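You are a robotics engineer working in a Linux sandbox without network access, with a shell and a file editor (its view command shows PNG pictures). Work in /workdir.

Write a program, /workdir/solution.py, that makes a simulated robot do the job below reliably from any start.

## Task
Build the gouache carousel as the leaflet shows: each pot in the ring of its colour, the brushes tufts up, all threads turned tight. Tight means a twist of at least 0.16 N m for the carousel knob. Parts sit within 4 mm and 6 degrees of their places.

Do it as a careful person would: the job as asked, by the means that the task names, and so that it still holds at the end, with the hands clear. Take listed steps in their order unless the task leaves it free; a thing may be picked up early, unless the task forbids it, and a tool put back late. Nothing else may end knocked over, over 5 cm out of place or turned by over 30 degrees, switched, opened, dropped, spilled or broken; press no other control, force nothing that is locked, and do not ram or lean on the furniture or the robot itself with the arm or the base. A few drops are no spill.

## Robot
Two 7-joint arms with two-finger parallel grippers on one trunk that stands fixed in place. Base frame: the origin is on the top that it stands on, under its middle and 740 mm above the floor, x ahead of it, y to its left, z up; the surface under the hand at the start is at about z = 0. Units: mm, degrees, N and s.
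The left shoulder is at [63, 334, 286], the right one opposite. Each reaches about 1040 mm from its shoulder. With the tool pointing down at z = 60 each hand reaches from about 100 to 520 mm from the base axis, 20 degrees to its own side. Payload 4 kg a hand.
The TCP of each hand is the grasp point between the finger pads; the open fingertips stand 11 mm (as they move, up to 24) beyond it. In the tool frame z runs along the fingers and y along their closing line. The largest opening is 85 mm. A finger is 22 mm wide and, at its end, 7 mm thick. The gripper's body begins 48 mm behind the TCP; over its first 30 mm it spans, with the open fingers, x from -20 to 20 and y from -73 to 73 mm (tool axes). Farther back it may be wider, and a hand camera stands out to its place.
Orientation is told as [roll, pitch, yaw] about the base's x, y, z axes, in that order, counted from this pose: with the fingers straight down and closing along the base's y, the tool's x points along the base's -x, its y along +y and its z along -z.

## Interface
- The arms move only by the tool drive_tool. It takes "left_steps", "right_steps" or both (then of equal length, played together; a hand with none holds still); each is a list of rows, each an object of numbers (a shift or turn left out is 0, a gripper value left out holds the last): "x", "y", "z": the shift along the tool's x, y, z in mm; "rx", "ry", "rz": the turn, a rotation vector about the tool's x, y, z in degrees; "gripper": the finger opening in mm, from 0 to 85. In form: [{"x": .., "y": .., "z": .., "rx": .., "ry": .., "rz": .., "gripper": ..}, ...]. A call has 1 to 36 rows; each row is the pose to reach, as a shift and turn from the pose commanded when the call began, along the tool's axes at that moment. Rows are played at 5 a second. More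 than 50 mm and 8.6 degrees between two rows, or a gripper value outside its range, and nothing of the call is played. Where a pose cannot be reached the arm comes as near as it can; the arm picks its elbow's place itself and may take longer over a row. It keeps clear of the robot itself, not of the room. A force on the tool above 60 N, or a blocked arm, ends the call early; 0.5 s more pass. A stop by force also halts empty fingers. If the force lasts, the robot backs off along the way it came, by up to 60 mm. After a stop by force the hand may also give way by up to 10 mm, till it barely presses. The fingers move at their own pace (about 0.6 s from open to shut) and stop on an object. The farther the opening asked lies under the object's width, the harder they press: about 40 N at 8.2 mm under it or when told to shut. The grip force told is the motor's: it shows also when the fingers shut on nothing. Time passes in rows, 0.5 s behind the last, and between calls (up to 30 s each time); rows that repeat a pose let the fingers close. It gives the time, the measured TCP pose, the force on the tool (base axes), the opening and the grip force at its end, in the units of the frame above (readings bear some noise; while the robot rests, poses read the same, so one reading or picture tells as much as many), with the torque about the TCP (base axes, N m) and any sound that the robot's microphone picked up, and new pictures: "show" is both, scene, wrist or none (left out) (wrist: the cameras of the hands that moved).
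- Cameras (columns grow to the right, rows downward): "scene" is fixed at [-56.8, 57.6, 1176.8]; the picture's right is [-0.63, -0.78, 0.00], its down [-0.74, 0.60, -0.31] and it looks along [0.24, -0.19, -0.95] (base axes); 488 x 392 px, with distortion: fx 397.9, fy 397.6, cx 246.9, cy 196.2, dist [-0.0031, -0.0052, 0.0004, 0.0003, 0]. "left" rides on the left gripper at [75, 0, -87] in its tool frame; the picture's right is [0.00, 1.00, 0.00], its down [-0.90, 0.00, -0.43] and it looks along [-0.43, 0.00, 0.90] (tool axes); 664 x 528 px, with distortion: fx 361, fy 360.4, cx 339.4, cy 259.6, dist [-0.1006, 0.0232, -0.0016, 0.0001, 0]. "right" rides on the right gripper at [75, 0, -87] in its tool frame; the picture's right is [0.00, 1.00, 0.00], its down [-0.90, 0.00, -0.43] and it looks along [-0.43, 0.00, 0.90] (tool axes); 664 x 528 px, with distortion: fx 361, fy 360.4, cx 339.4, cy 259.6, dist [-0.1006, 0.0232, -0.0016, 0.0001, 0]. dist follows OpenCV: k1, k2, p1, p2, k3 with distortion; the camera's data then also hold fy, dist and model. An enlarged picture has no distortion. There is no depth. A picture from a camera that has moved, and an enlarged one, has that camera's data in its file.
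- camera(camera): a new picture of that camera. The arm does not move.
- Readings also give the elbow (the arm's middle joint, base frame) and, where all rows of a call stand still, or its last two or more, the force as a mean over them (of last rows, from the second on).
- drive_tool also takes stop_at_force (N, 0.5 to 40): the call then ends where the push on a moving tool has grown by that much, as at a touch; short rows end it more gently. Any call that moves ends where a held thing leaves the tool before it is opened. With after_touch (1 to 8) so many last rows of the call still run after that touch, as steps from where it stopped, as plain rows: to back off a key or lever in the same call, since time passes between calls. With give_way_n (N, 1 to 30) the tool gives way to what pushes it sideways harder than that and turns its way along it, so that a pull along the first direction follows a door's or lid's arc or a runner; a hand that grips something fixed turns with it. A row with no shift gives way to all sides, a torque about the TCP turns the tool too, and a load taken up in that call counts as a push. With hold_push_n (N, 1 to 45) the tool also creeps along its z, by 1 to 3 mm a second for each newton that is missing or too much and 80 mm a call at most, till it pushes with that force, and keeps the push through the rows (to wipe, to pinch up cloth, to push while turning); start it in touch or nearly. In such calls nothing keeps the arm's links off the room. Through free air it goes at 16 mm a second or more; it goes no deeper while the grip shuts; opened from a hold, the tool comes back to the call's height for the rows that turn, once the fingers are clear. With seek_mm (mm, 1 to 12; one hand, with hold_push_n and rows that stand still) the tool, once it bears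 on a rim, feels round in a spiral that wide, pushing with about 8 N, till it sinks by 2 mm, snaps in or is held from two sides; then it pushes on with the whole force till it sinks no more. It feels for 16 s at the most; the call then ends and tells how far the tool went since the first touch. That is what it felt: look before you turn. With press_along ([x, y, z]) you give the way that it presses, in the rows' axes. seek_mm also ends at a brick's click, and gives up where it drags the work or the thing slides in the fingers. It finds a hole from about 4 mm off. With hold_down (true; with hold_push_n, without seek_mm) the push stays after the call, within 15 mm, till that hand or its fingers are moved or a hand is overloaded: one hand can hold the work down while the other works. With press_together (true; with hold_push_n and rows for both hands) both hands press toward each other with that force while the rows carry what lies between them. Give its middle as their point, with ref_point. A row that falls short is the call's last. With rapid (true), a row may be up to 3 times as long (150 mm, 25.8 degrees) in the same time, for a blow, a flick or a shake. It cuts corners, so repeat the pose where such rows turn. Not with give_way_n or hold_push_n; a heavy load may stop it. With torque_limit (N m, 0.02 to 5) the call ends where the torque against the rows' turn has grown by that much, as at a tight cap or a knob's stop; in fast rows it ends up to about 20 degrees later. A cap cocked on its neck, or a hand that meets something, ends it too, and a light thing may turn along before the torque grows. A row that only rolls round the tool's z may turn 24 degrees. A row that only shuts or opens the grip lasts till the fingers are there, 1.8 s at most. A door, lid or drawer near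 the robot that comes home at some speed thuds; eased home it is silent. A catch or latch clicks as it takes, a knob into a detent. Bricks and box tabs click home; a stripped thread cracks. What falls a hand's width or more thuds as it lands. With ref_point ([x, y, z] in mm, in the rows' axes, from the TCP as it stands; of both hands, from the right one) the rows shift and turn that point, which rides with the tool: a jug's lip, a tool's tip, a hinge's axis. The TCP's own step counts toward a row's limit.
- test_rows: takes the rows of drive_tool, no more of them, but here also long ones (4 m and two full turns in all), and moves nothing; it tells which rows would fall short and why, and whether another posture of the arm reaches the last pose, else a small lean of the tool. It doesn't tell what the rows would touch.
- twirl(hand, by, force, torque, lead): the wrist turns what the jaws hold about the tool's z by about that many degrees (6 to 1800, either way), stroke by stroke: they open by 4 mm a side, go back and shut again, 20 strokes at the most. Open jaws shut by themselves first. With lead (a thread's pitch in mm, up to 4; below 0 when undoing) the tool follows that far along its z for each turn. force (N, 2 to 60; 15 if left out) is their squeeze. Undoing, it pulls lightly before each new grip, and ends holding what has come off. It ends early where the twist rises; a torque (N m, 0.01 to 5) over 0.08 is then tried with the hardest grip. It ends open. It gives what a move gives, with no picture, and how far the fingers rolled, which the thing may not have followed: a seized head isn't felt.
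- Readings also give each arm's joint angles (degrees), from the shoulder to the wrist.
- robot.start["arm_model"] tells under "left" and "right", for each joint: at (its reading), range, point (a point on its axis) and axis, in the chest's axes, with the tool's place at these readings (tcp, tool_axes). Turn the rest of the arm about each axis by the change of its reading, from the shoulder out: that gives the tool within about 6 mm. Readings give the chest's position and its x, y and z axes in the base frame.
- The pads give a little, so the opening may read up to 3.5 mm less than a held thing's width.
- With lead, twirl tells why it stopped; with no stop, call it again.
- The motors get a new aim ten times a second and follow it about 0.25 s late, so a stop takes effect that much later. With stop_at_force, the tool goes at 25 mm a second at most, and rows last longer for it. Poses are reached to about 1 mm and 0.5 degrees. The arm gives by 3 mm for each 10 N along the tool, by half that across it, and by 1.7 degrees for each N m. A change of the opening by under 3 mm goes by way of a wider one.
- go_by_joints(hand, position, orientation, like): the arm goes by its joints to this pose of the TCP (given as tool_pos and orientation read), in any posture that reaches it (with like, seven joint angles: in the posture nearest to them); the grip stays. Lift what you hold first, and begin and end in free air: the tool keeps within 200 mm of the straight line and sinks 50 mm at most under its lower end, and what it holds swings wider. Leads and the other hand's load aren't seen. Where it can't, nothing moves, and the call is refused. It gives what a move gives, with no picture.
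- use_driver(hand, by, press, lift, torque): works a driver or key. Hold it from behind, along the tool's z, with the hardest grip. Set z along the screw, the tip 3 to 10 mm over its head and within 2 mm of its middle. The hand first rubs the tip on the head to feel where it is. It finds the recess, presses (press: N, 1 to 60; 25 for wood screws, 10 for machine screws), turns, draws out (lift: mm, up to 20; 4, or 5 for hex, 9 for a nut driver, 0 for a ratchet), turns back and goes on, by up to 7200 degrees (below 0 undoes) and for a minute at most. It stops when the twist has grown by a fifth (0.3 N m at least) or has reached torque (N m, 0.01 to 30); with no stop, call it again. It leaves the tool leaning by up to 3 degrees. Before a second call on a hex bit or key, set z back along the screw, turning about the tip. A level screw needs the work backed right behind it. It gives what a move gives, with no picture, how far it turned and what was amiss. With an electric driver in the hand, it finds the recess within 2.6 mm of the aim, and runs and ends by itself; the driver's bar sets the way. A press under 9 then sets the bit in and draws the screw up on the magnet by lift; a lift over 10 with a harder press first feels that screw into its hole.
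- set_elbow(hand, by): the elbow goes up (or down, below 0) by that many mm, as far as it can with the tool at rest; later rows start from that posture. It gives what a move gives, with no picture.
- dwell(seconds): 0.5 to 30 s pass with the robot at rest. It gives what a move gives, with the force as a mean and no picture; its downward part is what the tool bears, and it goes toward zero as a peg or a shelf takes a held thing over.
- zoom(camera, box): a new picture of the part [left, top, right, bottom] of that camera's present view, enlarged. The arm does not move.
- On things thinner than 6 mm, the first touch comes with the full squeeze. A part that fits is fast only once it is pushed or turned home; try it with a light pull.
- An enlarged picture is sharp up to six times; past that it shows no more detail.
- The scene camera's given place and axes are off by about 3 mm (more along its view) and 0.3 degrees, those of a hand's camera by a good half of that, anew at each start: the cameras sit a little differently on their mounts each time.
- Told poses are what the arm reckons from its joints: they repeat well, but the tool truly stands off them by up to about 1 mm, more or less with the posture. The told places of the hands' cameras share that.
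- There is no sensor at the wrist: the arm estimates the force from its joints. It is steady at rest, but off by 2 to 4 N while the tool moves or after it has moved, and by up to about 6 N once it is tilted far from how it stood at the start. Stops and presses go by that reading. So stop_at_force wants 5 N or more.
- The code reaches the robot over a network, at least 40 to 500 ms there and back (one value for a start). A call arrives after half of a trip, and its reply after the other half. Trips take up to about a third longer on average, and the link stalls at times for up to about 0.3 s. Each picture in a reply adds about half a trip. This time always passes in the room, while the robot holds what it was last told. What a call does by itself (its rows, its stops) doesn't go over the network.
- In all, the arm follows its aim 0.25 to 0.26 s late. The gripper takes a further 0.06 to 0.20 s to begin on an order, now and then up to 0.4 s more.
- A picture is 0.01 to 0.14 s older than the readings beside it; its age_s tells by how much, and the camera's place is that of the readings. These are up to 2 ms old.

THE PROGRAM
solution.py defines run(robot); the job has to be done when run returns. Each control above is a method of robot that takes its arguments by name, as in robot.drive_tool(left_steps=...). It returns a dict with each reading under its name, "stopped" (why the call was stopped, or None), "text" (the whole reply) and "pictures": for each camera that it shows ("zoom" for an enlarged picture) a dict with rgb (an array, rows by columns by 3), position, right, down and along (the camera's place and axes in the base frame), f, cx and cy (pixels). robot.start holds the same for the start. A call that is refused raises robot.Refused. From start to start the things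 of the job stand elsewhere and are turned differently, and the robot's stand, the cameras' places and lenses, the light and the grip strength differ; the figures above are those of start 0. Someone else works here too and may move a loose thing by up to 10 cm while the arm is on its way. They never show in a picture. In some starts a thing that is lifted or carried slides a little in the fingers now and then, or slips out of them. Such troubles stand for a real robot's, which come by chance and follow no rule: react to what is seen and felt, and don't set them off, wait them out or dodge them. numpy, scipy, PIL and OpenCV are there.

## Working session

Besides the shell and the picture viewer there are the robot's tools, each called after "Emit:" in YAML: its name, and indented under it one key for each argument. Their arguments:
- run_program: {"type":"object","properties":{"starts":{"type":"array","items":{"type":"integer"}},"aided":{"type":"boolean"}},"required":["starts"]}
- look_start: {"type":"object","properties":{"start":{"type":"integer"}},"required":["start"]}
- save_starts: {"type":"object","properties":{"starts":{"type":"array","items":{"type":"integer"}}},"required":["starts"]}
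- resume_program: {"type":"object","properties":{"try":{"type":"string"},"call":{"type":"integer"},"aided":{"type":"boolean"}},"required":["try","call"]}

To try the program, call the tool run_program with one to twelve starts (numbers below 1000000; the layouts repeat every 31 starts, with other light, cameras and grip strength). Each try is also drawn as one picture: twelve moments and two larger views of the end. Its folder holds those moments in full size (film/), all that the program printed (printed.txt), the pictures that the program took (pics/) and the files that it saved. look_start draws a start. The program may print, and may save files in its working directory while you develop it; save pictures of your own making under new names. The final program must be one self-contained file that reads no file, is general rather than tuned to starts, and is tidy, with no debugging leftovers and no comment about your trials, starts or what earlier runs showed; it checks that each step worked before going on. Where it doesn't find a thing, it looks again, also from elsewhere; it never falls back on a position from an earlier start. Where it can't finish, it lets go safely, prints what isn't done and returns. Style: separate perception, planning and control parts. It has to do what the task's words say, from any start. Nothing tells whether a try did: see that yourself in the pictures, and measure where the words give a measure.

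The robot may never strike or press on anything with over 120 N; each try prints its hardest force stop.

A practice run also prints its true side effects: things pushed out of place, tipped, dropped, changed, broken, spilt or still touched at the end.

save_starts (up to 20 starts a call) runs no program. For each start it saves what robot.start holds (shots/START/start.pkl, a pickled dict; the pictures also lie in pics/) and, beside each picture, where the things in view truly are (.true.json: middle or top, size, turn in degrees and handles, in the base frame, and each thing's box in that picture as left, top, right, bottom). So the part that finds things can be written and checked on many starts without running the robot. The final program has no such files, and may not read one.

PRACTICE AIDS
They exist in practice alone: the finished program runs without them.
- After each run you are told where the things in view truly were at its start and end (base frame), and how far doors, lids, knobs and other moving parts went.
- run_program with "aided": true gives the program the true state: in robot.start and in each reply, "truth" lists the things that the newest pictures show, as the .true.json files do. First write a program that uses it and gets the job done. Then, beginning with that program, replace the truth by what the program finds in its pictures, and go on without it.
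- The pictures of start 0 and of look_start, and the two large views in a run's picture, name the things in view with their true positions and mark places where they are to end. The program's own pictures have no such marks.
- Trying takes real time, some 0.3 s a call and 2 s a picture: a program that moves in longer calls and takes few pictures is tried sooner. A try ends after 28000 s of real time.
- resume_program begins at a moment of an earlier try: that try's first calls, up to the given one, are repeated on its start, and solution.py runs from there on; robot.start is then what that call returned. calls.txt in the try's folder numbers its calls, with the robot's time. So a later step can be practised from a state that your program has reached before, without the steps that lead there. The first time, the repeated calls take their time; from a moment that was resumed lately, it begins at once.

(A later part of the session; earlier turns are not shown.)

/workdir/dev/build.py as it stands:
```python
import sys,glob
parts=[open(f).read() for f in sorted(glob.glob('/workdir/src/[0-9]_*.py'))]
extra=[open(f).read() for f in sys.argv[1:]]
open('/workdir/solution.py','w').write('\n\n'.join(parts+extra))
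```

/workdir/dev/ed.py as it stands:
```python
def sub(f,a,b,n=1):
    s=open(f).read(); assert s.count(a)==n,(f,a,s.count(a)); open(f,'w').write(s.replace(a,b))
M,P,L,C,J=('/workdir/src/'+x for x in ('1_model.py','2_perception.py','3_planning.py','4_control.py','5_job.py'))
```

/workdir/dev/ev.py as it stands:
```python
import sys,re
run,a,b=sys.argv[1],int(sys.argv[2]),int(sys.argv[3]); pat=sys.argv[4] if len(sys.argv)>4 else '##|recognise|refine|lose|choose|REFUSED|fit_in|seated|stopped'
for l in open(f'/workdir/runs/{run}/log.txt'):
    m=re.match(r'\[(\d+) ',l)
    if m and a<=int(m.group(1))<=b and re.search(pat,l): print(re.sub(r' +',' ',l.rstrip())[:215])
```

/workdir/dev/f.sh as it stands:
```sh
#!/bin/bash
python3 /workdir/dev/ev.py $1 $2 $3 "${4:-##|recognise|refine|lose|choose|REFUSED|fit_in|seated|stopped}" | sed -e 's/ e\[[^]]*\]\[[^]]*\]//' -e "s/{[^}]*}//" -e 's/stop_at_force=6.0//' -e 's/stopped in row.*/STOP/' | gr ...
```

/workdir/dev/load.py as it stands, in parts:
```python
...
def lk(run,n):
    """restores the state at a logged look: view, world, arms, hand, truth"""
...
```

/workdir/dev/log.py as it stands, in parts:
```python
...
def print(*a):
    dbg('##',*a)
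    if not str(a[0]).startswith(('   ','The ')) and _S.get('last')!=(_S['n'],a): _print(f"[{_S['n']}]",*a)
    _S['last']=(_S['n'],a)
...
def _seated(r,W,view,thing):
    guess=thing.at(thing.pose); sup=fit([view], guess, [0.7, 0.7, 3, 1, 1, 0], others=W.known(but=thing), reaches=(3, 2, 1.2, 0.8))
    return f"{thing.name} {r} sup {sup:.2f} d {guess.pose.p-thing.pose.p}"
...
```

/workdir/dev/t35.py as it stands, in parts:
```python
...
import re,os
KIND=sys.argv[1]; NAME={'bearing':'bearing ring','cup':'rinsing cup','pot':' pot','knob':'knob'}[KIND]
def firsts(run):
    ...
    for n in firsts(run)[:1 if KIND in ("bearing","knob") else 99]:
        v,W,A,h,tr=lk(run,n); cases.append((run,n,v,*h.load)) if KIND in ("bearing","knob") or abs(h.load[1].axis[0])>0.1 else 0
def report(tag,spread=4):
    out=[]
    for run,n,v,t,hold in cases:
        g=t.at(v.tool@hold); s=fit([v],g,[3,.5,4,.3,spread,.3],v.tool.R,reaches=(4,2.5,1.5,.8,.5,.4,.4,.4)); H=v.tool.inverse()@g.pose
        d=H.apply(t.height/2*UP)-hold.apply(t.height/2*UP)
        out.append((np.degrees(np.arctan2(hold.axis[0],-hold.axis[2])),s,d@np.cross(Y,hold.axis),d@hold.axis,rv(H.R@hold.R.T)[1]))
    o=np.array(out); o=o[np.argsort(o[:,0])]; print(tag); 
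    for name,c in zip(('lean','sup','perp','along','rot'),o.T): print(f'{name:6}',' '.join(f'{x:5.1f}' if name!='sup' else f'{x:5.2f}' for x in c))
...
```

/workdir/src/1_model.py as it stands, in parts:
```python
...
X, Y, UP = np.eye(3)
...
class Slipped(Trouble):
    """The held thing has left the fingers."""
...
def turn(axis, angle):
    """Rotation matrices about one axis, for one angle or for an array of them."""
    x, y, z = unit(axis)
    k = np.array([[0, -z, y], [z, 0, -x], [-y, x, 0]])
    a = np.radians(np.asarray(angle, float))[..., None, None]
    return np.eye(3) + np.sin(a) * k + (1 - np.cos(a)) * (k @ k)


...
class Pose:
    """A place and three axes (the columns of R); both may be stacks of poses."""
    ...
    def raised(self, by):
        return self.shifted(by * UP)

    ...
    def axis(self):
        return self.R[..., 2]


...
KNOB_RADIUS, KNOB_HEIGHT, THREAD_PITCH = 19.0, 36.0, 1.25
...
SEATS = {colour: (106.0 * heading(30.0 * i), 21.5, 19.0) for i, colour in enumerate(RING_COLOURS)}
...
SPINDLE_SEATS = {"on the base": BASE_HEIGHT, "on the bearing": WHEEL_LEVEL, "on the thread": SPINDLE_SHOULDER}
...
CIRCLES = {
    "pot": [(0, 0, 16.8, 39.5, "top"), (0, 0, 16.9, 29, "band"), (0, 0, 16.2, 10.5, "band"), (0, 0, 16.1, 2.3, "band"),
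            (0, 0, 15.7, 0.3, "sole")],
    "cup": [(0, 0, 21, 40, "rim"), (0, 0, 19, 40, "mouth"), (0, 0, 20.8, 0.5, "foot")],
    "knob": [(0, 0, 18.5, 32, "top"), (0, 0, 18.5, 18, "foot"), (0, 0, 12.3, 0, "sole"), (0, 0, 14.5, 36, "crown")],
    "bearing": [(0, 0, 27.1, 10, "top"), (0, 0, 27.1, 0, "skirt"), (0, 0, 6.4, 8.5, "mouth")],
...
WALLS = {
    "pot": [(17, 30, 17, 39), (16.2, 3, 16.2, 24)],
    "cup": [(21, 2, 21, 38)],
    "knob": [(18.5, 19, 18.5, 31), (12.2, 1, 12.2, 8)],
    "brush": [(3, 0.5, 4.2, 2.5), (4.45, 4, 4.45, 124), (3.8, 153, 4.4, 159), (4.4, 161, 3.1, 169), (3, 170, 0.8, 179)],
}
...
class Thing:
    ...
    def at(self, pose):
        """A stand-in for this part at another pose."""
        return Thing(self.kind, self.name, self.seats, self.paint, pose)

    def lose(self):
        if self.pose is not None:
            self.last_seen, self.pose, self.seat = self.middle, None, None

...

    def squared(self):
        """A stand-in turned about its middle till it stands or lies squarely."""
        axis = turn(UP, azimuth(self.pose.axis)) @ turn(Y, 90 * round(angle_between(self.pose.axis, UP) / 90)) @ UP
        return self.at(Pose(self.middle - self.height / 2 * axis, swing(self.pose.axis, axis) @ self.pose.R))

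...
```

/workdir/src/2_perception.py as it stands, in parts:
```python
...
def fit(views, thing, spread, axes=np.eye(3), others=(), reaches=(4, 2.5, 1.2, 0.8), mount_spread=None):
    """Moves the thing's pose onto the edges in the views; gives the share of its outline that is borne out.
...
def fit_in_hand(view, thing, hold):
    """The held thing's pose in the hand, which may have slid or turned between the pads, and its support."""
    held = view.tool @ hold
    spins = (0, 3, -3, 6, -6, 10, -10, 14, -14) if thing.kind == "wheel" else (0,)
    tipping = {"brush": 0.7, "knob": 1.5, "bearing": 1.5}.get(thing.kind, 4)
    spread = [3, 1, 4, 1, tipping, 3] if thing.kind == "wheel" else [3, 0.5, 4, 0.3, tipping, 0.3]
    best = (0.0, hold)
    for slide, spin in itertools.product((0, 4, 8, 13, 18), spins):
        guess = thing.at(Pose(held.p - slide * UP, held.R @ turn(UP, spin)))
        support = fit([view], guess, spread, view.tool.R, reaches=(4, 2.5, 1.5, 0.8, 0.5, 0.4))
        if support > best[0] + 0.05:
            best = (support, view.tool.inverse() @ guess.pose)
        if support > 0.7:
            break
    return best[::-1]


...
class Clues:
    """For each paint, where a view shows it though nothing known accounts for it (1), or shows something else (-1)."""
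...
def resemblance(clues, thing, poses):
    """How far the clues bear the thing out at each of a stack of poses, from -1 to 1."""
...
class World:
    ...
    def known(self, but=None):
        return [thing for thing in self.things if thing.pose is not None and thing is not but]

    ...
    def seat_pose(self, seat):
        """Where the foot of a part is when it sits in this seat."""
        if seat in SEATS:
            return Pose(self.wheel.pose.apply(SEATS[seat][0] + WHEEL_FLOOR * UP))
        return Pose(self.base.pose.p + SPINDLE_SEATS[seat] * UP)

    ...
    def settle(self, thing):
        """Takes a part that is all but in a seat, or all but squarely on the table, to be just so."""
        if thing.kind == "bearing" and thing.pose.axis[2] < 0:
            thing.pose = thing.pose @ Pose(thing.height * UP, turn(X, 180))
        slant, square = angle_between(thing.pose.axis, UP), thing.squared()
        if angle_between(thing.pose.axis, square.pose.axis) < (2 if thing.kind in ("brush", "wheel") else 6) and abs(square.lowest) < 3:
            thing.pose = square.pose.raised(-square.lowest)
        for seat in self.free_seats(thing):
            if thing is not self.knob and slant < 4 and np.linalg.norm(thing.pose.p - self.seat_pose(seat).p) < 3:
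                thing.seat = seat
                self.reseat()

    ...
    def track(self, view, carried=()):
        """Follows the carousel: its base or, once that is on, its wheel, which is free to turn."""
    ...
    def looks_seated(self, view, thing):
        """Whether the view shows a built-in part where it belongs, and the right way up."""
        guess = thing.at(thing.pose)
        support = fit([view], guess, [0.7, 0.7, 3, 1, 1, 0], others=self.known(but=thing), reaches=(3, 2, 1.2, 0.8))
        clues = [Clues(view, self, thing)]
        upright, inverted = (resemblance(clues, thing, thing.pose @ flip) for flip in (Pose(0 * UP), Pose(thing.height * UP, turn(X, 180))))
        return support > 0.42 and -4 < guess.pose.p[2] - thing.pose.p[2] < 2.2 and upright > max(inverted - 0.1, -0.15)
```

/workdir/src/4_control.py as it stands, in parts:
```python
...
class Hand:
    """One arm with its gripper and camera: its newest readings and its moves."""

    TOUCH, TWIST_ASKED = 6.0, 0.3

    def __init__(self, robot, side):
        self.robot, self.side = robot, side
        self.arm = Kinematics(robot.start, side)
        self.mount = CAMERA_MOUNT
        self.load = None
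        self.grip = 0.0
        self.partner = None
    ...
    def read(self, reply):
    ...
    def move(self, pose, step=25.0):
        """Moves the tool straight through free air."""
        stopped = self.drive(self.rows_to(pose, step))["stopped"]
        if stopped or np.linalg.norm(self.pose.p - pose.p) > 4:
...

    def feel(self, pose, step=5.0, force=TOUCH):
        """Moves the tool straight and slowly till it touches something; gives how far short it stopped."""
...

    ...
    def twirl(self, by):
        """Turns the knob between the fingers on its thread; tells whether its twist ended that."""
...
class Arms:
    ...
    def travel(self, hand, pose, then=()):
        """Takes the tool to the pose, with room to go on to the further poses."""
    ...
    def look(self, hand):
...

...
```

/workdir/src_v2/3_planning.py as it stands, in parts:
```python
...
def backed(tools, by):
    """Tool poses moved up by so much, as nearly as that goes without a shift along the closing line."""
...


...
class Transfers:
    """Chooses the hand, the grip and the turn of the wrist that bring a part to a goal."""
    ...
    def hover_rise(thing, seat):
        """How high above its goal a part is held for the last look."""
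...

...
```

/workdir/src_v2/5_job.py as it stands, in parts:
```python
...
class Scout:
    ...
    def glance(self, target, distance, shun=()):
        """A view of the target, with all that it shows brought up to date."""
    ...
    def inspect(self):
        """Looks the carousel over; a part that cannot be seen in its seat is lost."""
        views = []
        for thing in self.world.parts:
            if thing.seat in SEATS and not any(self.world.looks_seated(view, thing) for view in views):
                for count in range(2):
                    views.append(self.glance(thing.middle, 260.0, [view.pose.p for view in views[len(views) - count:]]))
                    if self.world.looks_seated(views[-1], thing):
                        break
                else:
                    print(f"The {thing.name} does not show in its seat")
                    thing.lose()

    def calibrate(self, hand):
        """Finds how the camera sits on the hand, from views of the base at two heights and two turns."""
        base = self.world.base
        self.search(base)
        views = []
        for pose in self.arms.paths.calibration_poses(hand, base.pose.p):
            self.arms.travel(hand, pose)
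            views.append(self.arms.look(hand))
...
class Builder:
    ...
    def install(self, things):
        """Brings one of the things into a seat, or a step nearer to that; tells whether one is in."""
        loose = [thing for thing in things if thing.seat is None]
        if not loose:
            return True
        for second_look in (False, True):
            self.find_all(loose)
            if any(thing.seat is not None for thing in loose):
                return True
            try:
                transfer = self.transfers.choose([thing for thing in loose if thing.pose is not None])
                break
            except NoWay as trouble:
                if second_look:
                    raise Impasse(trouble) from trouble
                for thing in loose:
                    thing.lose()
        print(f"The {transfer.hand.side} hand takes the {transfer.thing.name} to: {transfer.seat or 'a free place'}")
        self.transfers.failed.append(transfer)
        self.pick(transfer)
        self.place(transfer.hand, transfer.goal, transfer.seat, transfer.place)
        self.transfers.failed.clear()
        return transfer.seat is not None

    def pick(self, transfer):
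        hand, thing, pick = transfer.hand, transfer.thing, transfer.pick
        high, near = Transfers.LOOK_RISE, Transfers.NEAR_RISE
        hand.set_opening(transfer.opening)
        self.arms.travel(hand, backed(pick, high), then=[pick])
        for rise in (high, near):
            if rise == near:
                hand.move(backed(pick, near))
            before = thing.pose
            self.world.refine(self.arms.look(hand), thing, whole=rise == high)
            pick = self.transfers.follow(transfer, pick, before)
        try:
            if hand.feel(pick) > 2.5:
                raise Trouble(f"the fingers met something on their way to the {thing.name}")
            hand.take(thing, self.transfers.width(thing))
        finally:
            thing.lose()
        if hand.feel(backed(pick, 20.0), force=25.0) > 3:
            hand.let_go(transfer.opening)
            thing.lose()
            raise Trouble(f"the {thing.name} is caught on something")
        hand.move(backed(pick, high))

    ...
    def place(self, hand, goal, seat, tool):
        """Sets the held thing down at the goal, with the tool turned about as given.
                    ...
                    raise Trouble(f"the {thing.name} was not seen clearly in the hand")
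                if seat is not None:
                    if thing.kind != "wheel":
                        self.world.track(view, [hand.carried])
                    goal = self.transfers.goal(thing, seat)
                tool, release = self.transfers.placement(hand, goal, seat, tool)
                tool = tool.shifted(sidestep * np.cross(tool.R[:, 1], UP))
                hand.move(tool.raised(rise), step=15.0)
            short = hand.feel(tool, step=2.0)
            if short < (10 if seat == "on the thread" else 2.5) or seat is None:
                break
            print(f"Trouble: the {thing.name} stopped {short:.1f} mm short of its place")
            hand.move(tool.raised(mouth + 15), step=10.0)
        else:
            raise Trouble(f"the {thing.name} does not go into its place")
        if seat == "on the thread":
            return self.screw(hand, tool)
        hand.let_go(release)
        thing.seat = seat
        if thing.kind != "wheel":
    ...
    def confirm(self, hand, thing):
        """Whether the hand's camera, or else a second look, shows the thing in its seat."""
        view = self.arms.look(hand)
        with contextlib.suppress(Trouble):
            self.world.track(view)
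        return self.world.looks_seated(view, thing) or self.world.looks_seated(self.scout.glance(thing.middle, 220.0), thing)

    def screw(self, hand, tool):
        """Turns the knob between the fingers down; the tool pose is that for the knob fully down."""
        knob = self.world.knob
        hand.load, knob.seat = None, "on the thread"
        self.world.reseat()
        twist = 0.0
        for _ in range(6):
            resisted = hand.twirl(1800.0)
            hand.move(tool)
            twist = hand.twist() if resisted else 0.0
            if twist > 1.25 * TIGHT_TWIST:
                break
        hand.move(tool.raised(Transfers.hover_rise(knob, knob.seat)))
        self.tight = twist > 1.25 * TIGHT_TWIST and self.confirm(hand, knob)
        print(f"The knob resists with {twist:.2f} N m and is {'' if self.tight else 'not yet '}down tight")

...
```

```bash
cd /workdir && cat > dev/t36.py <<'E'
import sys; sys.argv=['x',sys.argv[1],'q']
src=open('/workdir/dev/t35.py').read().replace('if KIND in ("bearing","knob") or abs(h.load[1].axis[0])>0.1 else 0','').replace("'pot':' pot'","'pot':'white pot'").replace('[3,.5,4,.3,spread,.3]','[SX,.5,4,.3,spread,.3]').replace(',.4,.4,.4)',',.4)')
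SX=3; exec(src)
if KIND=='knob':
    for r in (18.5,18.25,18.0):
        CIRCLES['knob'][:2]=[(0,0,r,32,'top'),(0,0,r,18,'foot')]; WALLS['knob'][0]=(r,19,r,31); report(r,1.5)
    SX=0.7; CIRCLES['knob'][:2]=[(0,0,18.2,32,'top'),(0,0,18.2,18,'foot')]; WALLS['knob'][0]=(18.2,19,18.2,31); report('18.2 sx .7',1.)
else:
    report(4,4); report(1.5,1.5); report(.7,.7)
E
export OMP_NUM_THREADS=1; python3 dev/t36.py knob > /tmp/k.txt & python3 dev/t36.py pot > /tmp/p.txt; wait; grep -v "^sup\|^lean" /tmp/k.txt | cut -c1-170;  grep -v "^sup" /tmp/p.txt | cut -c1-170
```

```text
18.5
perp    -0.2   1.1   0.5   0.4   0.8   0.1   1.1   0.9   0.2   1.1   1.0   1.4  -1.3  -0.3   0.3   0.7  -2.5   0.5   1.1   1.0  -1.3   0.4   1.2  -0.8
along   -1.0  -0.7  -0.4  -1.6  -1.2  -1.0  -1.6  -1.5  -0.6  -1.2  -1.5  -1.4   0.4  -0.1  -1.1  -1.7  -0.5  -1.7  -1.5  -1.6   0.5  -0.9  -2.0  -0.8
rot     -0.6   0.1   0.2   0.3   0.3   0.1   0.1   0.3   0.3   0.1   0.2   0.2   0.1  -0.1   0.0   0.3  -0.1   0.3   0.1   0.1  -0.1  -0.0   0.1  -0.1
18.25
perp    -0.3   0.7   0.0  -0.1   0.6   0.0   0.6  -0.5  -0.1   0.1   0.3  -0.9  -0.7   0.2  -0.8   0.2  -2.3   0.1   0.7  -0.4   0.8  -0.0  -0.0  -0.5
along   -1.7  -1.1  -0.1  -0.9  -0.9  -1.1  -1.3   0.1  -0.2  -0.0  -0.5   0.1  -0.0  -0.3   0.3  -1.0  -1.7  -1.0  -0.9   0.0  -1.1  -0.2  -0.4  -0.7
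rot     -0.1   0.7   0.1   0.1   0.2  -0.0   0.2  -0.1   0.1   0.0   0.1  -0.1   0.0   0.0  -0.0   0.1  -0.1   0.2   0.1  -0.1   0.1  -0.1   0.1   0.3
18.0
perp    -0.6   0.0  -1.0  -1.0  -0.1  -0.7  -0.1  -0.1  -0.9  -0.6  -0.3   0.7  -0.6  -0.4  -1.4  -0.5  -0.1  -0.6  -0.1  -1.1  -0.1  -0.7  -0.3   0.6
along   -2.8  -0.8   0.7   0.1   0.2  -0.1  -0.3   0.1   1.0   0.9   0.3  -1.2   0.2   0.5   0.7  -0.0  -1.3  -0.1   0.2   1.0   0.1   0.6   0.2  -0.2
rot      0.1   0.7   0.0   0.2   0.3  -0.0   0.1   0.2   0.1   0.1   0.1   0.3   0.1   0.0   0.0   0.0  -0.0   0.1   0.0  -0.2   0.2  -0.2   0.2  -0.2
18.2 sx .7
perp     0.2   0.5  -0.1  -0.2  -0.0  -0.0   0.1   0.1  -0.1   0.0   0.1   0.3   0.0   0.0  -0.0   0.0   0.0  -0.0   0.2  -0.1   0.3  -0.1  -0.1   0.2
along   -0.1  -1.0   0.0  -0.9  -0.2  -1.0  -0.7  -0.3  -0.2   0.1  -0.2   0.2  -0.6  -0.1  -0.5  -0.7   0.6  -0.9  -0.3  -0.2  -0.4  -0.2  -0.3  -0.3
rot     -0.1   0.4   0.0   0.0   0.1   0.0   0.1   0.1   0.0   0.0   0.1   0.2   0.1   0.0   0.0   0.1  -0.0   0.1   0.1  -0.1   0.2  -0.1   0.0  -0.2
4
lean   -36.1 -24.0 -12.3 -12.3 -12.1 -12.0  -0.3  -0.3  -0.2  -0.2  -0.2  -0.2  -0.1  -0.1  -0.1  -0.1  -0.1  -0.1   0.0   0.0   0.0   0.0   0.0   0.1   0.1   0.2   0.2  
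perp     0.5   0.4  -1.7  -1.6  -1.4  -0.1  -0.7   0.1   0.0   0.3   0.1   0.2   0.1   0.6  -0.4   0.3   0.4   0.6  -0.4   0.5  -0.2  -0.5  -1.2  -0.5   0.1  -0.1  -0.5  
along   -0.0  -0.1  -2.3   1.4   0.9   0.4   0.9  -0.0   0.5  -0.4  -0.5  -0.1  -0.4  -0.8   0.9  -0.4  -0.2  -0.1   0.3  -0.3   0.6   1.0   1.1   0.6  -0.3   0.1   0.6  
rot     -0.7  -0.9  -3.7  -3.7  -3.6   0.5  -1.7   0.3  -0.6   0.3   0.3   0.6   0.4   1.0  -2.1   0.6   0.5   0.5  -0.9   0.6  -1.0  -1.8  -1.7   0.8   0.6  -1.1  -1.6  
1.5
lean   -36.1 -24.0 -12.3 -12.3 -12.1 -12.0  -0.3  -0.3  -0.2  -0.2  -0.2  -0.2  -0.1  -0.1  -0.1  -0.1  -0.1  -0.1   0.0   0.0   0.0   0.0   0.0   0.1   0.1   0.2   0.2  
perp     0.5  -1.1  -0.3  -0.9  -0.2  -0.0   0.2   0.1   0.2   0.3   0.2   0.2   0.1   0.6   0.6   0.3   0.4   0.6  -0.2   0.5  -0.2   0.1  -0.6  -0.5   0.1   0.4   0.1  
along    0.0   0.6  -3.0   0.9   0.2   0.4  -0.1  -0.0   0.3  -0.4  -0.6  -0.0  -0.4  -0.7  -0.3  -0.3  -0.1  -0.1   0.1  -0.3   0.5   0.3   0.4   0.7  -0.3  -0.5  -0.1  
rot     -0.6  -0.0   0.5  -1.2   0.3   0.4   0.4   0.3  -0.2   0.3   0.3   0.5   0.3   0.7   0.4   0.4   0.4   0.4  -0.5   0.5  -0.7  -0.3  -0.3   0.6   0.5   0.4  -0.1  
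0.7
lean   -36.1 -24.0 -12.3 -12.3 -12.1 -12.0  -0.3  -0.3  -0.2  -0.2  -0.2  -0.2  -0.1  -0.1  -0.1  -0.1  -0.1  -0.1   0.0   0.0   0.0   0.0   0.0   0.1   0.1   0.2   0.2  
perp     0.2  -0.8  -0.1  -0.4   0.2  -0.0   0.2   0.1   0.4   0.3   0.1   0.2   0.0   0.6   0.6   0.5   0.4   0.6   0.1   0.5   0.0   0.2  -0.5  -0.5   0.1   0.4   0.1  
along    0.2   0.4  -3.2   0.7  -0.1   0.4  -0.1  -0.1   0.1  -0.4  -0.5  -0.1  -0.4  -0.6  -0.3  -0.5  -0.1  -0.1  -0.3  -0.4   0.3   0.2   0.3   0.7  -0.2  -0.4  -0.1  
rot     -0.2  -0.1   0.2   0.2   0.0   0.3   0.2   0.2   0.1   0.2   0.1   0.3   0.1   0.2   0.2   0.1   0.2   0.3   0.0   0.3  -0.1  -0.1  -0.1   0.3   0.3   0.2   0.0  
```

```bash
cd /workdir && python3 - <<'E'
exec(open('dev/ed.py').read())
sub(M,'"knob": [(0, 0, 18.5, 32, "top"), (0, 0, 18.5, 18, "foot"),','"knob": [(0, 0, 18.2, 32, "top"), (0, 0, 18.2, 18, "foot"),')
sub(M,'"knob": [(18.5, 19, 18.5, 31),','"knob": [(18.2, 19, 18.2, 31),')
sub(P,'''    tipping = {"brush": 0.7, "knob": 1.5, "bearing": 1.5}.get(thing.kind, 4)
    spread = [3, 1, 4, 1, tipping, 3] if thing.kind == "wheel" else [3, 0.5, 4, 0.3, tipping, 0.3]
''','''    spread = {"wheel": [3, 1, 4, 1, 4, 3], "knob": [0.8, 0.5, 4, 0.3, 1, 0.3],
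              "brush": [3, 0.5, 4, 0.3, 0.7, 0.3]}.get(thing.kind, [3, 0.5, 4, 0.3, 1.3, 0.3])
''')
sub(P,'''            if thing is not self.knob and slant < 4 and np.linalg.norm(thing.pose.p - self.seat_pose(seat).p) < 3:
''','''            off = thing.pose.p - self.seat_pose(seat).p
            if thing is not self.knob and slant < 4 and np.hypot(*off[:2]) < 5 and -5 < off[2] < 3:
''')
sub(P,'''        support = fit([view], guess, [0.7, 0.7, 3, 1, 1, 0], others=self.known(but=thing), reaches=(3, 2, 1.2, 0.8))
        clues = [Clues(view, self, thing)]
        upright, inverted = (resemblance(clues, thing, thing.pose @ flip) for flip in (Pose(0 * UP), Pose(thing.height * UP, turn(X, 180))))
        return support > 0.42 and -4 < guess.pose.p[2] - thing.pose.p[2] < 2.2 and upright > max(inverted - 0.1, -0.15)
''','''        play = 3.0 if thing.kind == "brush" else 1.0
        support = fit([view], guess, [0.7 * play, 0.7 * play, 3, play, play, 0], others=self.known(but=thing),
                      reaches=(2 + play, 1 + play, 2, 1.2, 0.8))
        clues, off = [Clues(view, self, thing)], guess.pose.p - thing.pose.p
        upright, inverted = (resemblance(clues, thing, pose) for pose in (guess.pose, guess.flipped().pose))
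        return support > 0.42 and -4 < off[2] < 2.2 and np.hypot(*off[:2]) < 4 and upright > max(inverted - 0.1, -0.15)
''')
sub(P,'''            thing.pose = thing.pose @ Pose(thing.height * UP, turn(X, 180))
''','''            thing.pose = thing.flipped().pose
''')
sub(M,'''    def squared(self):''','''    def flipped(self):
        """A stand-in turned end for end."""
        return self.at(self.pose @ Pose(self.height * UP, turn(X, 180)))

    def squared(self):''')
sub(J,'''        for thing in self.world.parts:
            if thing.seat in SEATS and not any(self.world.looks_seated(view, thing) for view in views):
                for count in range(2):
                    views.append(self.glance(thing.middle, 260.0, [view.pose.p for view in views[len(views) - count:]]))
                    if self.world.looks_seated(views[-1], thing):
                        break
                else:
                    print(f"The {thing.name} does not show in its seat")
                    thing.lose()
''','''        for thing in self.world.parts:
            if thing.seat in SEATS and not self.sees_seated(thing, views):
                print(f"The {thing.name} does not show in its seat")
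                thing.lose()

    def sees_seated(self, thing, views):
        """Whether one of the views, or else one of two more that are added to them, shows the thing in its seat."""
        if any(self.world.looks_seated(view, thing) for view in views):
            return True
        eyes = [thing.middle + 100 * UP] if thing.kind == "brush" else []
        for _ in range(2):
            views.append(self.glance(thing.middle, 240.0, eyes))
            if self.world.looks_seated(views[-1], thing):
                return True
            eyes.append(views[-1].pose.p)
        return False
''')
sub(J,'''        return self.world.looks_seated(view, thing) or self.world.looks_seated(self.scout.glance(thing.middle, 220.0), thing)
''','''        return self.scout.sees_seated(thing, [view])
''')
sub(J,'''"""Whether the hand's camera, or else a second look, shows the thing in its seat."""''','''"""Whether the hand's camera, or else a further look, shows the thing in its seat."""''')
sub(J,'''            short = hand.feel(tool, step=2.0)
''','''            short = hand.feel(tool, step=2.0)
            if seat in SPINDLE_SEATS and 1 < short < mouth - 2:
                short = hand.feel(tool, step=2.0, force=Hand.PUSH)
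''')
sub(C,"TOUCH, TWIST_ASKED = 6.0, 0.3","TOUCH, PUSH, TWIST_ASKED = 6.0, 20.0, 0.3")
sub(J,'''        if hand.feel(backed(pick, 20.0), force=25.0) > 3:''','''        if hand.feel(backed(pick, 20.0), force=Hand.PUSH) > 3:''')
sub(J,'''        self.transfers.failed.append(transfer)
        self.pick(transfer)
''','''        self.transfers.failed.append(transfer)
        if transfer.seat == "on the bearing":
            self.sight_spindle(transfer)
        self.pick(transfer)
''')
sub(J,'''    def pick(self, transfer):''','''    def sight_spindle(self, transfer):
        """Finds the spindle with the hand that is to bring the wheel, since the wheel will hide it."""
        self.arms.travel(transfer.hand, transfer.place.raised(Transfers.hover_rise(transfer.thing, transfer.seat)))
        self.world.track(self.arms.look(transfer.hand))

    def pick(self, transfer):''')
sub(J,'''            resisted = hand.twirl(1800.0)
            hand.move(tool)
''','''            resisted = hand.twirl(1800.0)
            if hand.opening < KNOB_RADIUS:
                knob.lose()
                raise Slipped("the knob has left the spindle")
            hand.move(tool)
''')
s=open('dev/log.py').read()
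s=s.replace("sup=fit([view], guess, [0.7, 0.7, 3, 1, 1, 0], others=W.known(but=thing), reaches=(3, 2, 1.2, 0.8))","pl=3. if thing.kind=='brush' else 1.; sup=fit([view], guess, [0.7*pl, 0.7*pl, 3, pl, pl, 0], others=W.known(but=thing), reaches=(2+pl,1+pl, 2, 1.2, 0.8))")
open('dev/log.py','w').write(s)
E
cat > dev/t37.py <<'E'
exec(open('/workdir/dev/load.py').read())
import re,os
# re-judge logged first looks after placing
kind=sys.argv[1]
for r in sorted(glob.glob('/workdir/runs/01[67]_*')):
    run=os.path.basename(r); out=[]; last=None
    for l in open(r+'/log.txt'):
        if 'takes the' in l: last=l
        m=re.match(r'\[(\d+) .*looks_seated '+kind,l)
        if m and last:
            n=int(m[1]); seat=last.split('to: ')[1].strip(); last=None
            v,W,A,h,tr=lk(run,n); t=[t for t in W.parts if t.seat==seat][0]
            try: W.track(v)
            except Trouble: pass
            g=t.at(t.pose); pl=3. if kind=='brush' else 1.; s=fit([v],g,[.7*pl,.7*pl,3,pl,pl,0],others=W.known(but=t),reaches=(2+pl,1+pl,2,1.2,.8)); C=[Clues(v,W,t)]; d=g.pose.p-t.pose.p
            out.append(f"{W.looks_seated(v,t)} s{s:.2f} xy{np.hypot(*d[:2]):.1f} z{d[2]:.1f} r{resemblance(C,t,g.pose):.2f}/{resemblance(C,t,g.flipped().pose):.2f}")
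    print(run[4:],' | '.join(out),flush=True)
E
export OMP_NUM_THREADS=1; python3 dev/t37.py brush > /tmp/k.txt & python3 dev/t37.py knob > /tmp/p.txt; wait; cat /tmp/k.txt; tr '\n' ' ' < /tmp/p.txt
```

```text
start11 True s0.82 xy2.1 z-1.8 r0.30/0.05 | True s0.73 xy1.5 z-2.9 r0.27/0.01 | True s0.85 xy3.0 z-1.0 r-0.08/-0.21
start13 True s0.85 xy0.6 z-2.3 r0.09/0.09 | True s0.90 xy1.9 z-2.4 r0.29/0.17 | True s0.84 xy0.4 z-1.7 r0.05/0.04
start14 True s0.92 xy3.1 z-2.2 r0.27/0.03 | True s0.90 xy2.6 z-1.8 r0.30/0.01 | True s0.94 xy1.9 z-0.8 r-0.04/-0.06
start2 True s0.86 xy1.0 z-2.3 r0.12/0.10 | True s0.89 xy2.1 z-0.9 r-0.04/0.03 | True s0.94 xy1.6 z-0.9 r-0.02/-0.04
start5 True s0.91 xy1.3 z-2.0 r0.09/-0.17 | True s0.91 xy3.2 z-1.9 r0.03/-0.23 | True s0.83 xy2.7 z-1.9 r0.27/-0.04
start6 True s0.89 xy1.4 z-2.1 r0.07/-0.20 | True s0.84 xy2.1 z-1.1 r-0.07/-0.28 | True s0.92 xy1.4 z-0.7 r0.01/0.03
start8 True s0.92 xy1.3 z-0.6 r-0.05/-0.04 | True s0.77 xy1.2 z-1.1 r0.29/0.10 | False s0.83 xy4.4 z-1.8 r-0.02/0.05
start9 True s0.78 xy0.9 z-1.8 r0.03/-0.21 | True s0.78 xy3.2 z-1.4 r0.03/-0.22 | True s0.75 xy0.5 z-0.6 r-0.00/-0.05
start16 True s0.93 xy0.4 z-3.9 r0.00/-0.19 | True s0.84 xy3.4 z-1.3 r-0.07/-0.29 | True s0.89 xy1.6 z-1.2 r0.16/-0.08
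start17 True s0.88 xy3.8 z-1.9 r0.13/-0.15 | True s0.62 xy1.0 z-1.0 r-0.06/-0.27 | True s0.93 xy1.1 z-0.7 r-0.08/-0.04
start19 True s0.93 xy1.6 z-2.2 r0.04/-0.18 | False s0.92 xy4.1 z-2.4 r-0.05/-0.25 | True s0.93 xy1.6 z-0.6 r-0.04/-0.03
start20 True s0.91 xy1.1 z-2.1 r0.09/0.08 | True s0.87 xy0.3 z-1.8 r0.27/0.08 | True s0.91 xy0.8 z-2.0 r0.05/0.04
start22 True s0.84 xy1.0 z-1.6 r-0.06/-0.29 | True s0.88 xy3.4 z-1.8 r0.03/-0.25 | True s0.96 xy1.5 z-0.8 r-0.02/-0.05
start23 True s0.83 xy1.4 z-2.3 r0.04/-0.01 | True s0.77 xy3.5 z-1.2 r0.18/-0.02 | True s0.93 xy4.0 z-1.3 r0.31/0.08
start24 True s0.93 xy0.5 z-2.3 r-0.06/-0.28 | True s0.87 xy3.6 z-1.7 r0.38/0.12 | True s0.87 xy1.4 z-1.6 r-0.07/-0.34
start25 True s0.88 xy1.0 z-1.9 r0.09/0.08 | True s0.94 xy2.0 z-0.5 r-0.07/-0.00 | True s0.82 xy2.4 z-1.1 r0.16/-0.09
start11 True s0.71 xy0.6 z0.4 r0.82/0.71 start13 True s0.65 xy0.4 z0.3 r0.79/0.68 start14 True s0.57 xy0.4 z-0.4 r0.86/0.75 start2 True s0.73 xy0.4 z0.8 r0.81/0.69 start5 True s0.62 xy0.5 z-0.3 r0.85/0.75 start6 True s0.70 xy0.6 z-0.1 r0.81/0.71 start8 True s0.72 xy0.3 z0.4 r0.84/0.73 start9 True s0.62 xy0.4 z0.3 r0.84/0.73 start16 True s0.53 xy0.4 z0.6 r0.82/0.70 start17 True s0.55 xy0.5 z-0.2 r0.79/0.69 start19 True s0.71 xy0.4 z0.5 r0.78/0.67 start20 True s0.66 xy0.3 z0.5 r0.80/0.68 start22 True s0.70 xy0.5 z0.5 r0.84/0.71 start23 True s0.55 xy0.6 z0.4 r0.82/0.71 start24 True s0.64 xy0.4 z0.5 r0.82/0.70 start25 True s0.62 xy0.2 z0.5 r0.84/0.73 
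```

```bash
cd /workdir && python3 - <<'E'
exec(open('dev/ed.py').read())
sub(P,'''        clues, off = [Clues(view, self, thing)], guess.pose.p - thing.pose.p
        upright, inverted = (resemblance(clues, thing, pose) for pose in (guess.pose, guess.flipped().pose))
        return support > 0.42 and -4 < off[2] < 2.2 and np.hypot(*off[:2]) < 4 and upright > max(inverted - 0.1, -0.15)
''','''        off = guess.pose.p - thing.pose.p
        if support < 0.42 or np.hypot(*off[:2]) > 2 + 2 * play or not -3 - play < off[2] < 2.2:
            return False
        if thing.kind == "brush":
            return support > 0.55
        clues = [Clues(view, self, thing)]
        upright, inverted = (resemblance(clues, thing, pose) for pose in (guess.pose, guess.flipped().pose))
        return upright > max(inverted - 0.1, -0.15)
''')
E
python3 dev/build.py dev/log.py dev/chaos.py
```

```text
(no output)
```

Emit:
run_program:
  starts: [27,28,30,17]
  aided: true

```text
start 27: the program ran to its end; ended at 1617 s after 688 calls; force stops 0; side effects: none; picture: runs/018_start27/film.png
truly, at the start (base frame, mm): bearing ring middle [109.0, 203.0, 5.0], turned 56.0 degrees; paint wheel middle [506.0, 461.0, 25.0], turned 161.0 degrees; small lemon gouache pot middle [105.0, -177.0, 20.0], turned -160.0 degrees; small gold gouache pot middle [193.0, 62.0, 20.0], turned 164.0 degrees; small orange gouache pot middle [449.0, 21.0, 20.0], turned -30.0 degrees; small scarlet gouache pot middle [461.0, -87.0, 20.0], turned -36.0 degrees; small rose gouache pot middle [240.0, -221.0, 20.0], turned 128.0 degrees; small violet gouache pot middle [244.0, -37.0, 20.0], turned 24.0 degrees; small cobalt gouache pot middle [206.0, -312.0, 20.0], turned 115.0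 degrees; small turquoise gouache pot middle [412.0, -294.0, 20.0], turned -133.0 degrees; small green gouache pot middle [311.0, -324.0, 20.0], turned -11.0 degrees; small umber gouache pot middle [193.0, -117.0, 20.0], turned -96.0 degrees; small black gouache pot middle [421.0, -385.0, 20.0], turned -147.0 degrees; small white gouache pot middle [412.0, -166.0, 20.0], turned 46.0 degrees; rinsing cup middle [387.0, -60.0, 20.0], turned 50.0 degrees; rinsing cup middle [477.0, -162.0, 20.0], turned 161.0 degrees
truly, at the end (base frame, mm): paint wheel middle [335.0, 85.0, 49.0], turned 0.0 degrees; small lemon gouache pot middle [334.0, 190.0, 50.0], turned 180.0 degrees; small gold gouache pot middle [388.0, 177.0, 50.0], turned 175.0 degrees; small orange gouache pot middle [427.0, 138.0, 50.0], turned -20.0 degrees; small scarlet gouache pot middle [441.0, 85.0, 50.0], turned -26.0 degrees; small rose gouache pot middle [427.0, 32.0, 50.0], turned -152.0 degrees; small violet gouache pot middle [388.0, -6.0, 50.0], turned 14.0 degrees; small cobalt gouache pot middle [334.0, -22.0, 50.0], turned 125.0 degrees; small turquoise gouache pot middle [282.0, -6.0, 50.0], turned -82.0 degrees; small green gouache pot middle [244.0, 32.0, 50.0], turned 29.0 degrees; small umber gouache pot middle [229.0, 85.0, 50.0], turned -76.0 degrees; small black gouache pot middle [243.0, 139.0, 50.0], turned -73.0 degrees; small white gouache pot middle [281.0, 177.0, 50.0], turned 87.0 degrees; rinsing cup middle [378.0, 55.0, 50.0], turned 67.0 degrees; rinsing cup middle [292.0, 55.0, 50.0], turned -150.0 degrees; gouache brush middle [298.0, 130.0, 119.0], turned -113.0 degrees
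[52] DROP bearing ring at [205. 125. 117.]
[55] Trouble: the bearing ring slipped out of the fingers
[92] Trouble: the rinsing cup is not where it was
[190] DROP knob at [452. -75. 134.]
[193] Trouble: the knob slipped out of the fingers
[306] DROP rinsing cup at [289.  41. 121.]
[309] Trouble: the rinsing cup slipped out of the fingers
[393] DROP lemon pot at [ 121. -121.  126.]
[396] Trouble: the lemon pot slipped out of the fingers
[544] DROP black pot at [226. -36. 123.]
[547] Trouble: the black pot slipped out of the fingers
calls 688 t 1616.8 cpu 213

start 28: the program ran to its end; ended at 1503 s after 633 calls; force stops 0; side effects: none; picture: runs/018_start28/film.png
truly, at the start (base frame, mm): bearing ring middle [47.0, 189.0, 5.0], turned 38.0 degrees; paint wheel middle [496.0, 395.0, 25.0], turned -135.0 degrees; small lemon gouache pot middle [371.0, -292.0, 20.0], turned 123.0 degrees; small gold gouache pot middle [287.0, -199.0, 20.0], turned 56.0 degrees; small orange gouache pot middle [198.0, -20.0, 20.0], turned 125.0 degrees; small scarlet gouache pot middle [557.0, -298.0, 20.0], turned 117.0 degrees; small rose gouache pot middle [289.0, -264.0, 20.0], turned 18.0 degrees; small cobalt gouache pot middle [349.0, -104.0, 20.0], turned 160.0 degrees; small turquoise gouache pot middle [478.0, -73.0, 20.0], turned 144.0 degrees; small green gouache pot middle [478.0, -288.0, 20.0], turned -115.0 degrees; small umber gouache pot middle [390.0, -204.0, 20.0], turned 0.0 degrees; small black gouache pot middle [451.0, -159.0, 20.0], turned 160.0 degrees; small white gouache pot middle [476.0, -425.0, 20.0], turned -92.0 degrees; rinsing cup middle [467.0, 112.0, 20.0], turned -103.0 degrees; gouache brush middle [205.0, 426.0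, 16.0], turned 2.0 degrees; gouache brush middle [242.0, 428.0, 16.0], turned 2.0 degrees
truly, at the end (base frame, mm): paint wheel middle [335.0, 85.0, 49.0], turned -3.0 degrees; small lemon gouache pot middle [340.0, 190.0, 50.0], turned 153.0 degrees; small gold gouache pot middle [393.0, 173.0, 50.0], turned 75.0 degrees; small orange gouache pot middle [430.0, 134.0, 50.0], turned -140.0 degrees; small scarlet gouache pot middle [441.0, 80.0, 50.0], turned -115.0 degrees; small rose gouache pot middle [424.0, 28.0, 50.0], turned 87.0 degrees; small violet gouache pot middle [383.0, -10.0, 50.0], turned -143.0 degrees; small cobalt gouache pot middle [330.0, -21.0, 50.0], turned 115.0 degrees; small turquoise gouache pot middle [278.0, -3.0, 50.0], turned 174.0 degrees; small green gouache pot middle [241.0, 38.0, 50.0], turned -64.0 degrees; small umber gouache pot middle [229.0, 91.0, 50.0], turned 49.0 degrees; small black gouache pot middle [246.0, 143.0, 50.0], turned -152.0 degrees; small white gouache pot middle [287.0, 180.0, 50.0], turned -13.0 degrees; rinsing cup middle [376.0, 53.0, 50.0], turned -84.0 degrees; rinsing cup middle [292.0, 57.0, 50.0], turned -120.0 degrees; gouache brush middle [300.0, 132.0, 119.0], turned -123.0 degrees
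[71] DROP rinsing cup at [460.  99. 124.]
[74] Trouble: the rinsing cup slipped out of the fingers
[141] DROP knob at [ 455. -186.  133.]
[144] Trouble: the knob slipped out of the fingers
[266] DROP scarlet pot at [440.  83. 150.]
[269] Trouble: the scarlet pot slipped out of the fingers
[294] DROP orange pot at [201. -24. 125.]
[297] Trouble: the orange pot slipped out of the fingers
[404] DROP cobalt pot at [344. -80. 125.]
[407] Trouble: the cobalt pot slipped out of the fingers
calls 633 t 1502.6 cpu 175

start 30: the program ran to its end; ended at 1856 s after 678 calls; force stops 0; side effects: none; picture: runs/018_start30/film.png
truly, at the start (base frame, mm): bearing ring middle [127.0, 41.0, 5.0], turned 58.0 degrees; paint wheel middle [467.0, 415.0, 25.0], turned -3.0 degrees; small lemon gouache pot middle [242.0, -297.0, 20.0], turned 37.0 degrees; small gold gouache pot middle [404.0, -36.0, 20.0], turned -23.0 degrees; small orange gouache pot middle [411.0, -243.0, 20.0], turned -80.0 degrees; small scarlet gouache pot middle [194.0, -43.0, 20.0], turned -155.0 degrees; small rose gouache pot middle [479.0, -197.0, 20.0], turned 174.0 degrees; small violet gouache pot middle [152.0, 123.0, 20.0], turned -9.0 degrees; small cobalt gouache pot middle [254.0, -181.0, 20.0], turned 57.0 degrees; small turquoise gouache pot middle [339.0, -339.0, 20.0], turned -128.0 degrees; small green gouache pot middle [320.0, -156.0, 20.0], turned 126.0 degrees; small umber gouache pot middle [339.0, -279.0, 20.0], turned 175.0 degrees; small black gouache pot middle [72.0, -183.0, 20.0], turned -20.0 degrees; small white gouache pot middle [223.0, 64.0, 20.0], turned 168.0 degrees; rinsing cup middle [334.0, -92.0, 20.0], turned 79.0 degrees; rinsing cup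 middle [474.0, -67.0, 20.0], turned -170.0 degrees
truly, at the end (base frame, mm): paint wheel middle [335.0, 85.0, 49.0], turned 2.0 degrees; small lemon gouache pot middle [331.0, 190.0, 50.0], turned 106.0 degrees; small gold gouache pot middle [385.0, 180.0, 50.0], turned -10.0 degrees; small orange gouache pot middle [425.0, 142.0, 50.0], turned -38.0 degrees; small scarlet gouache pot middle [442.0, 89.0, 50.0], turned -173.0 degrees; small rose gouache pot middle [429.0, 35.0, 50.0], turned 175.0 degrees; small violet gouache pot middle [392.0, -4.0, 50.0], turned -47.0 degrees; small cobalt gouache pot middle [339.0, -20.0, 50.0], turned 53.0 degrees; small turquoise gouache pot middle [286.0, -8.0, 50.0], turned -26.0 degrees; small green gouache pot middle [245.0, 28.0, 50.0], turned 150.0 degrees; small umber gouache pot middle [230.0, 81.0, 50.0], turned 77.0 degrees; small black gouache pot middle [242.0, 134.0, 50.0], turned -9.0 degrees; small white gouache pot middle [279.0, 175.0, 50.0], turned -173.0 degrees; rinsing cup middle [294.0, 54.0, 50.0], turned 92.0 degrees; rinsing cup middle [379.0, 56.0, 50.0], turned -168.0 degrees; gouache brush middle [295.0, 129.0, 119.0], turned -132.0 degrees
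[51] DROP bearing ring at [255.  85. 120.]
[54] Trouble: the bearing ring slipped out of the fingers
[113] DROP white pot at [222.  20. 118.]
[116] Trouble: the white pot slipped out of the fingers
[323] DROP lemon pot at [186. -16. 126.]
[326] Trouble: the lemon pot slipped out of the fingers
[387] Trouble: the cobalt pot is not where it was
[510] DROP umber pot at [212.  57. 122.]
[513] Trouble: the umber pot slipped out of the fingers
[573] DROP green pot at [303. -72. 123.]
[576] Trouble: the green pot slipped out of the fingers
calls 678 t 1856.2 cpu 225

start 17: the program ran to its end; ended at 1613 s after 681 calls; force stops 0; side effects: none; picture: runs/018_start17/film.png
truly, at the start (base frame, mm): bearing ring middle [57.0, 190.0, 5.0], turned -75.0 degrees; paint wheel middle [503.0, 437.0, 25.0], turned 62.0 degrees; small lemon gouache pot middle [173.0, -213.0, 20.0], turned 37.0 degrees; small gold gouache pot middle [358.0, -59.0, 20.0], turned 4.0 degrees; small orange gouache pot middle [498.0, 59.0, 20.0], turned -164.0 degrees; small scarlet gouache pot middle [339.0, -138.0, 20.0], turned -3.0 degrees; small rose gouache pot middle [327.0, -281.0, 20.0], turned 168.0 degrees; small violet gouache pot middle [114.0, 58.0, 20.0], turned 166.0 degrees; small cobalt gouache pot middle [483.0, -18.0, 20.0], turned -108.0 degrees; small turquoise gouache pot middle [317.0, -197.0, 20.0], turned -64.0 degrees; small green gouache pot middle [198.0, 56.0, 20.0], turned -178.0 degrees; small umber gouache pot middle [49.0, -220.0, 20.0], turned 138.0 degrees; small black gouache pot middle [185.0, 127.0, 20.0], turned 134.0 degrees; small white gouache pot middle [213.0, -26.0, 20.0], turned -56.0 degrees; rinsing cup middle [449.0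, -388.0, 20.0], turned -127.0 degrees; gouache brush middle [200.0, 361.0, 16.0], turned -5.0 degrees
truly, at the end (base frame, mm): paint wheel middle [335.0, 85.0, 49.0], turned -4.0 degrees; small lemon gouache pot middle [343.0, 190.0, 50.0], turned 68.0 degrees; small gold gouache pot middle [394.0, 173.0, 50.0], turned -116.0 degrees; small orange gouache pot middle [430.0, 132.0, 50.0], turned -49.0 degrees; small scarlet gouache pot middle [441.0, 77.0, 50.0], turned 7.0 degrees; small rose gouache pot middle [423.0, 25.0, 50.0], turned -123.0 degrees; small violet gouache pot middle [381.0, -11.0, 50.0], turned 125.0 degrees; small cobalt gouache pot middle [326.0, -21.0, 50.0], turned -118.0 degrees; small turquoise gouache pot middle [275.0, -2.0, 50.0], turned -34.0 degrees; small green gouache pot middle [240.0, 40.0, 50.0], turned -177.0 degrees; small umber gouache pot middle [230.0, 93.0, 50.0], turned 138.0 degrees; small black gouache pot middle [247.0, 145.0, 50.0], turned -156.0 degrees; small white gouache pot middle [289.0, 181.0, 50.0], turned -46.0 degrees; rinsing cup middle [375.0, 52.0, 50.0], turned -111.0 degrees; rinsing cup middle [290.0, 59.0, 50.0], turned -39.0 degrees; gouache brush middle [302.0, 135.0, 119.0], turned -146.0 degrees
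[112] DROP wheel at [472. 253. 184.]
[115] Trouble: the wheel slipped out of the fingers
[157] DROP knob at [393. -26. 137.]
[160] Trouble: the knob slipped out of the fingers
[236] DROP rinsing cup at [ 227. -129.  124.]
[239] Trouble: the rinsing cup slipped out of the fingers
[256] Trouble: the rinsing cup is not where it was
[336] DROP orange pot at [436. 125. 120.]
[339] Trouble: the orange pot slipped out of the fingers
[383] DROP gold pot at [441. 178. 122.]
[386] Trouble: the gold pot slipped out of the fingers
408 REFUSED
calls 681 t 1613.4 cpu 236
```

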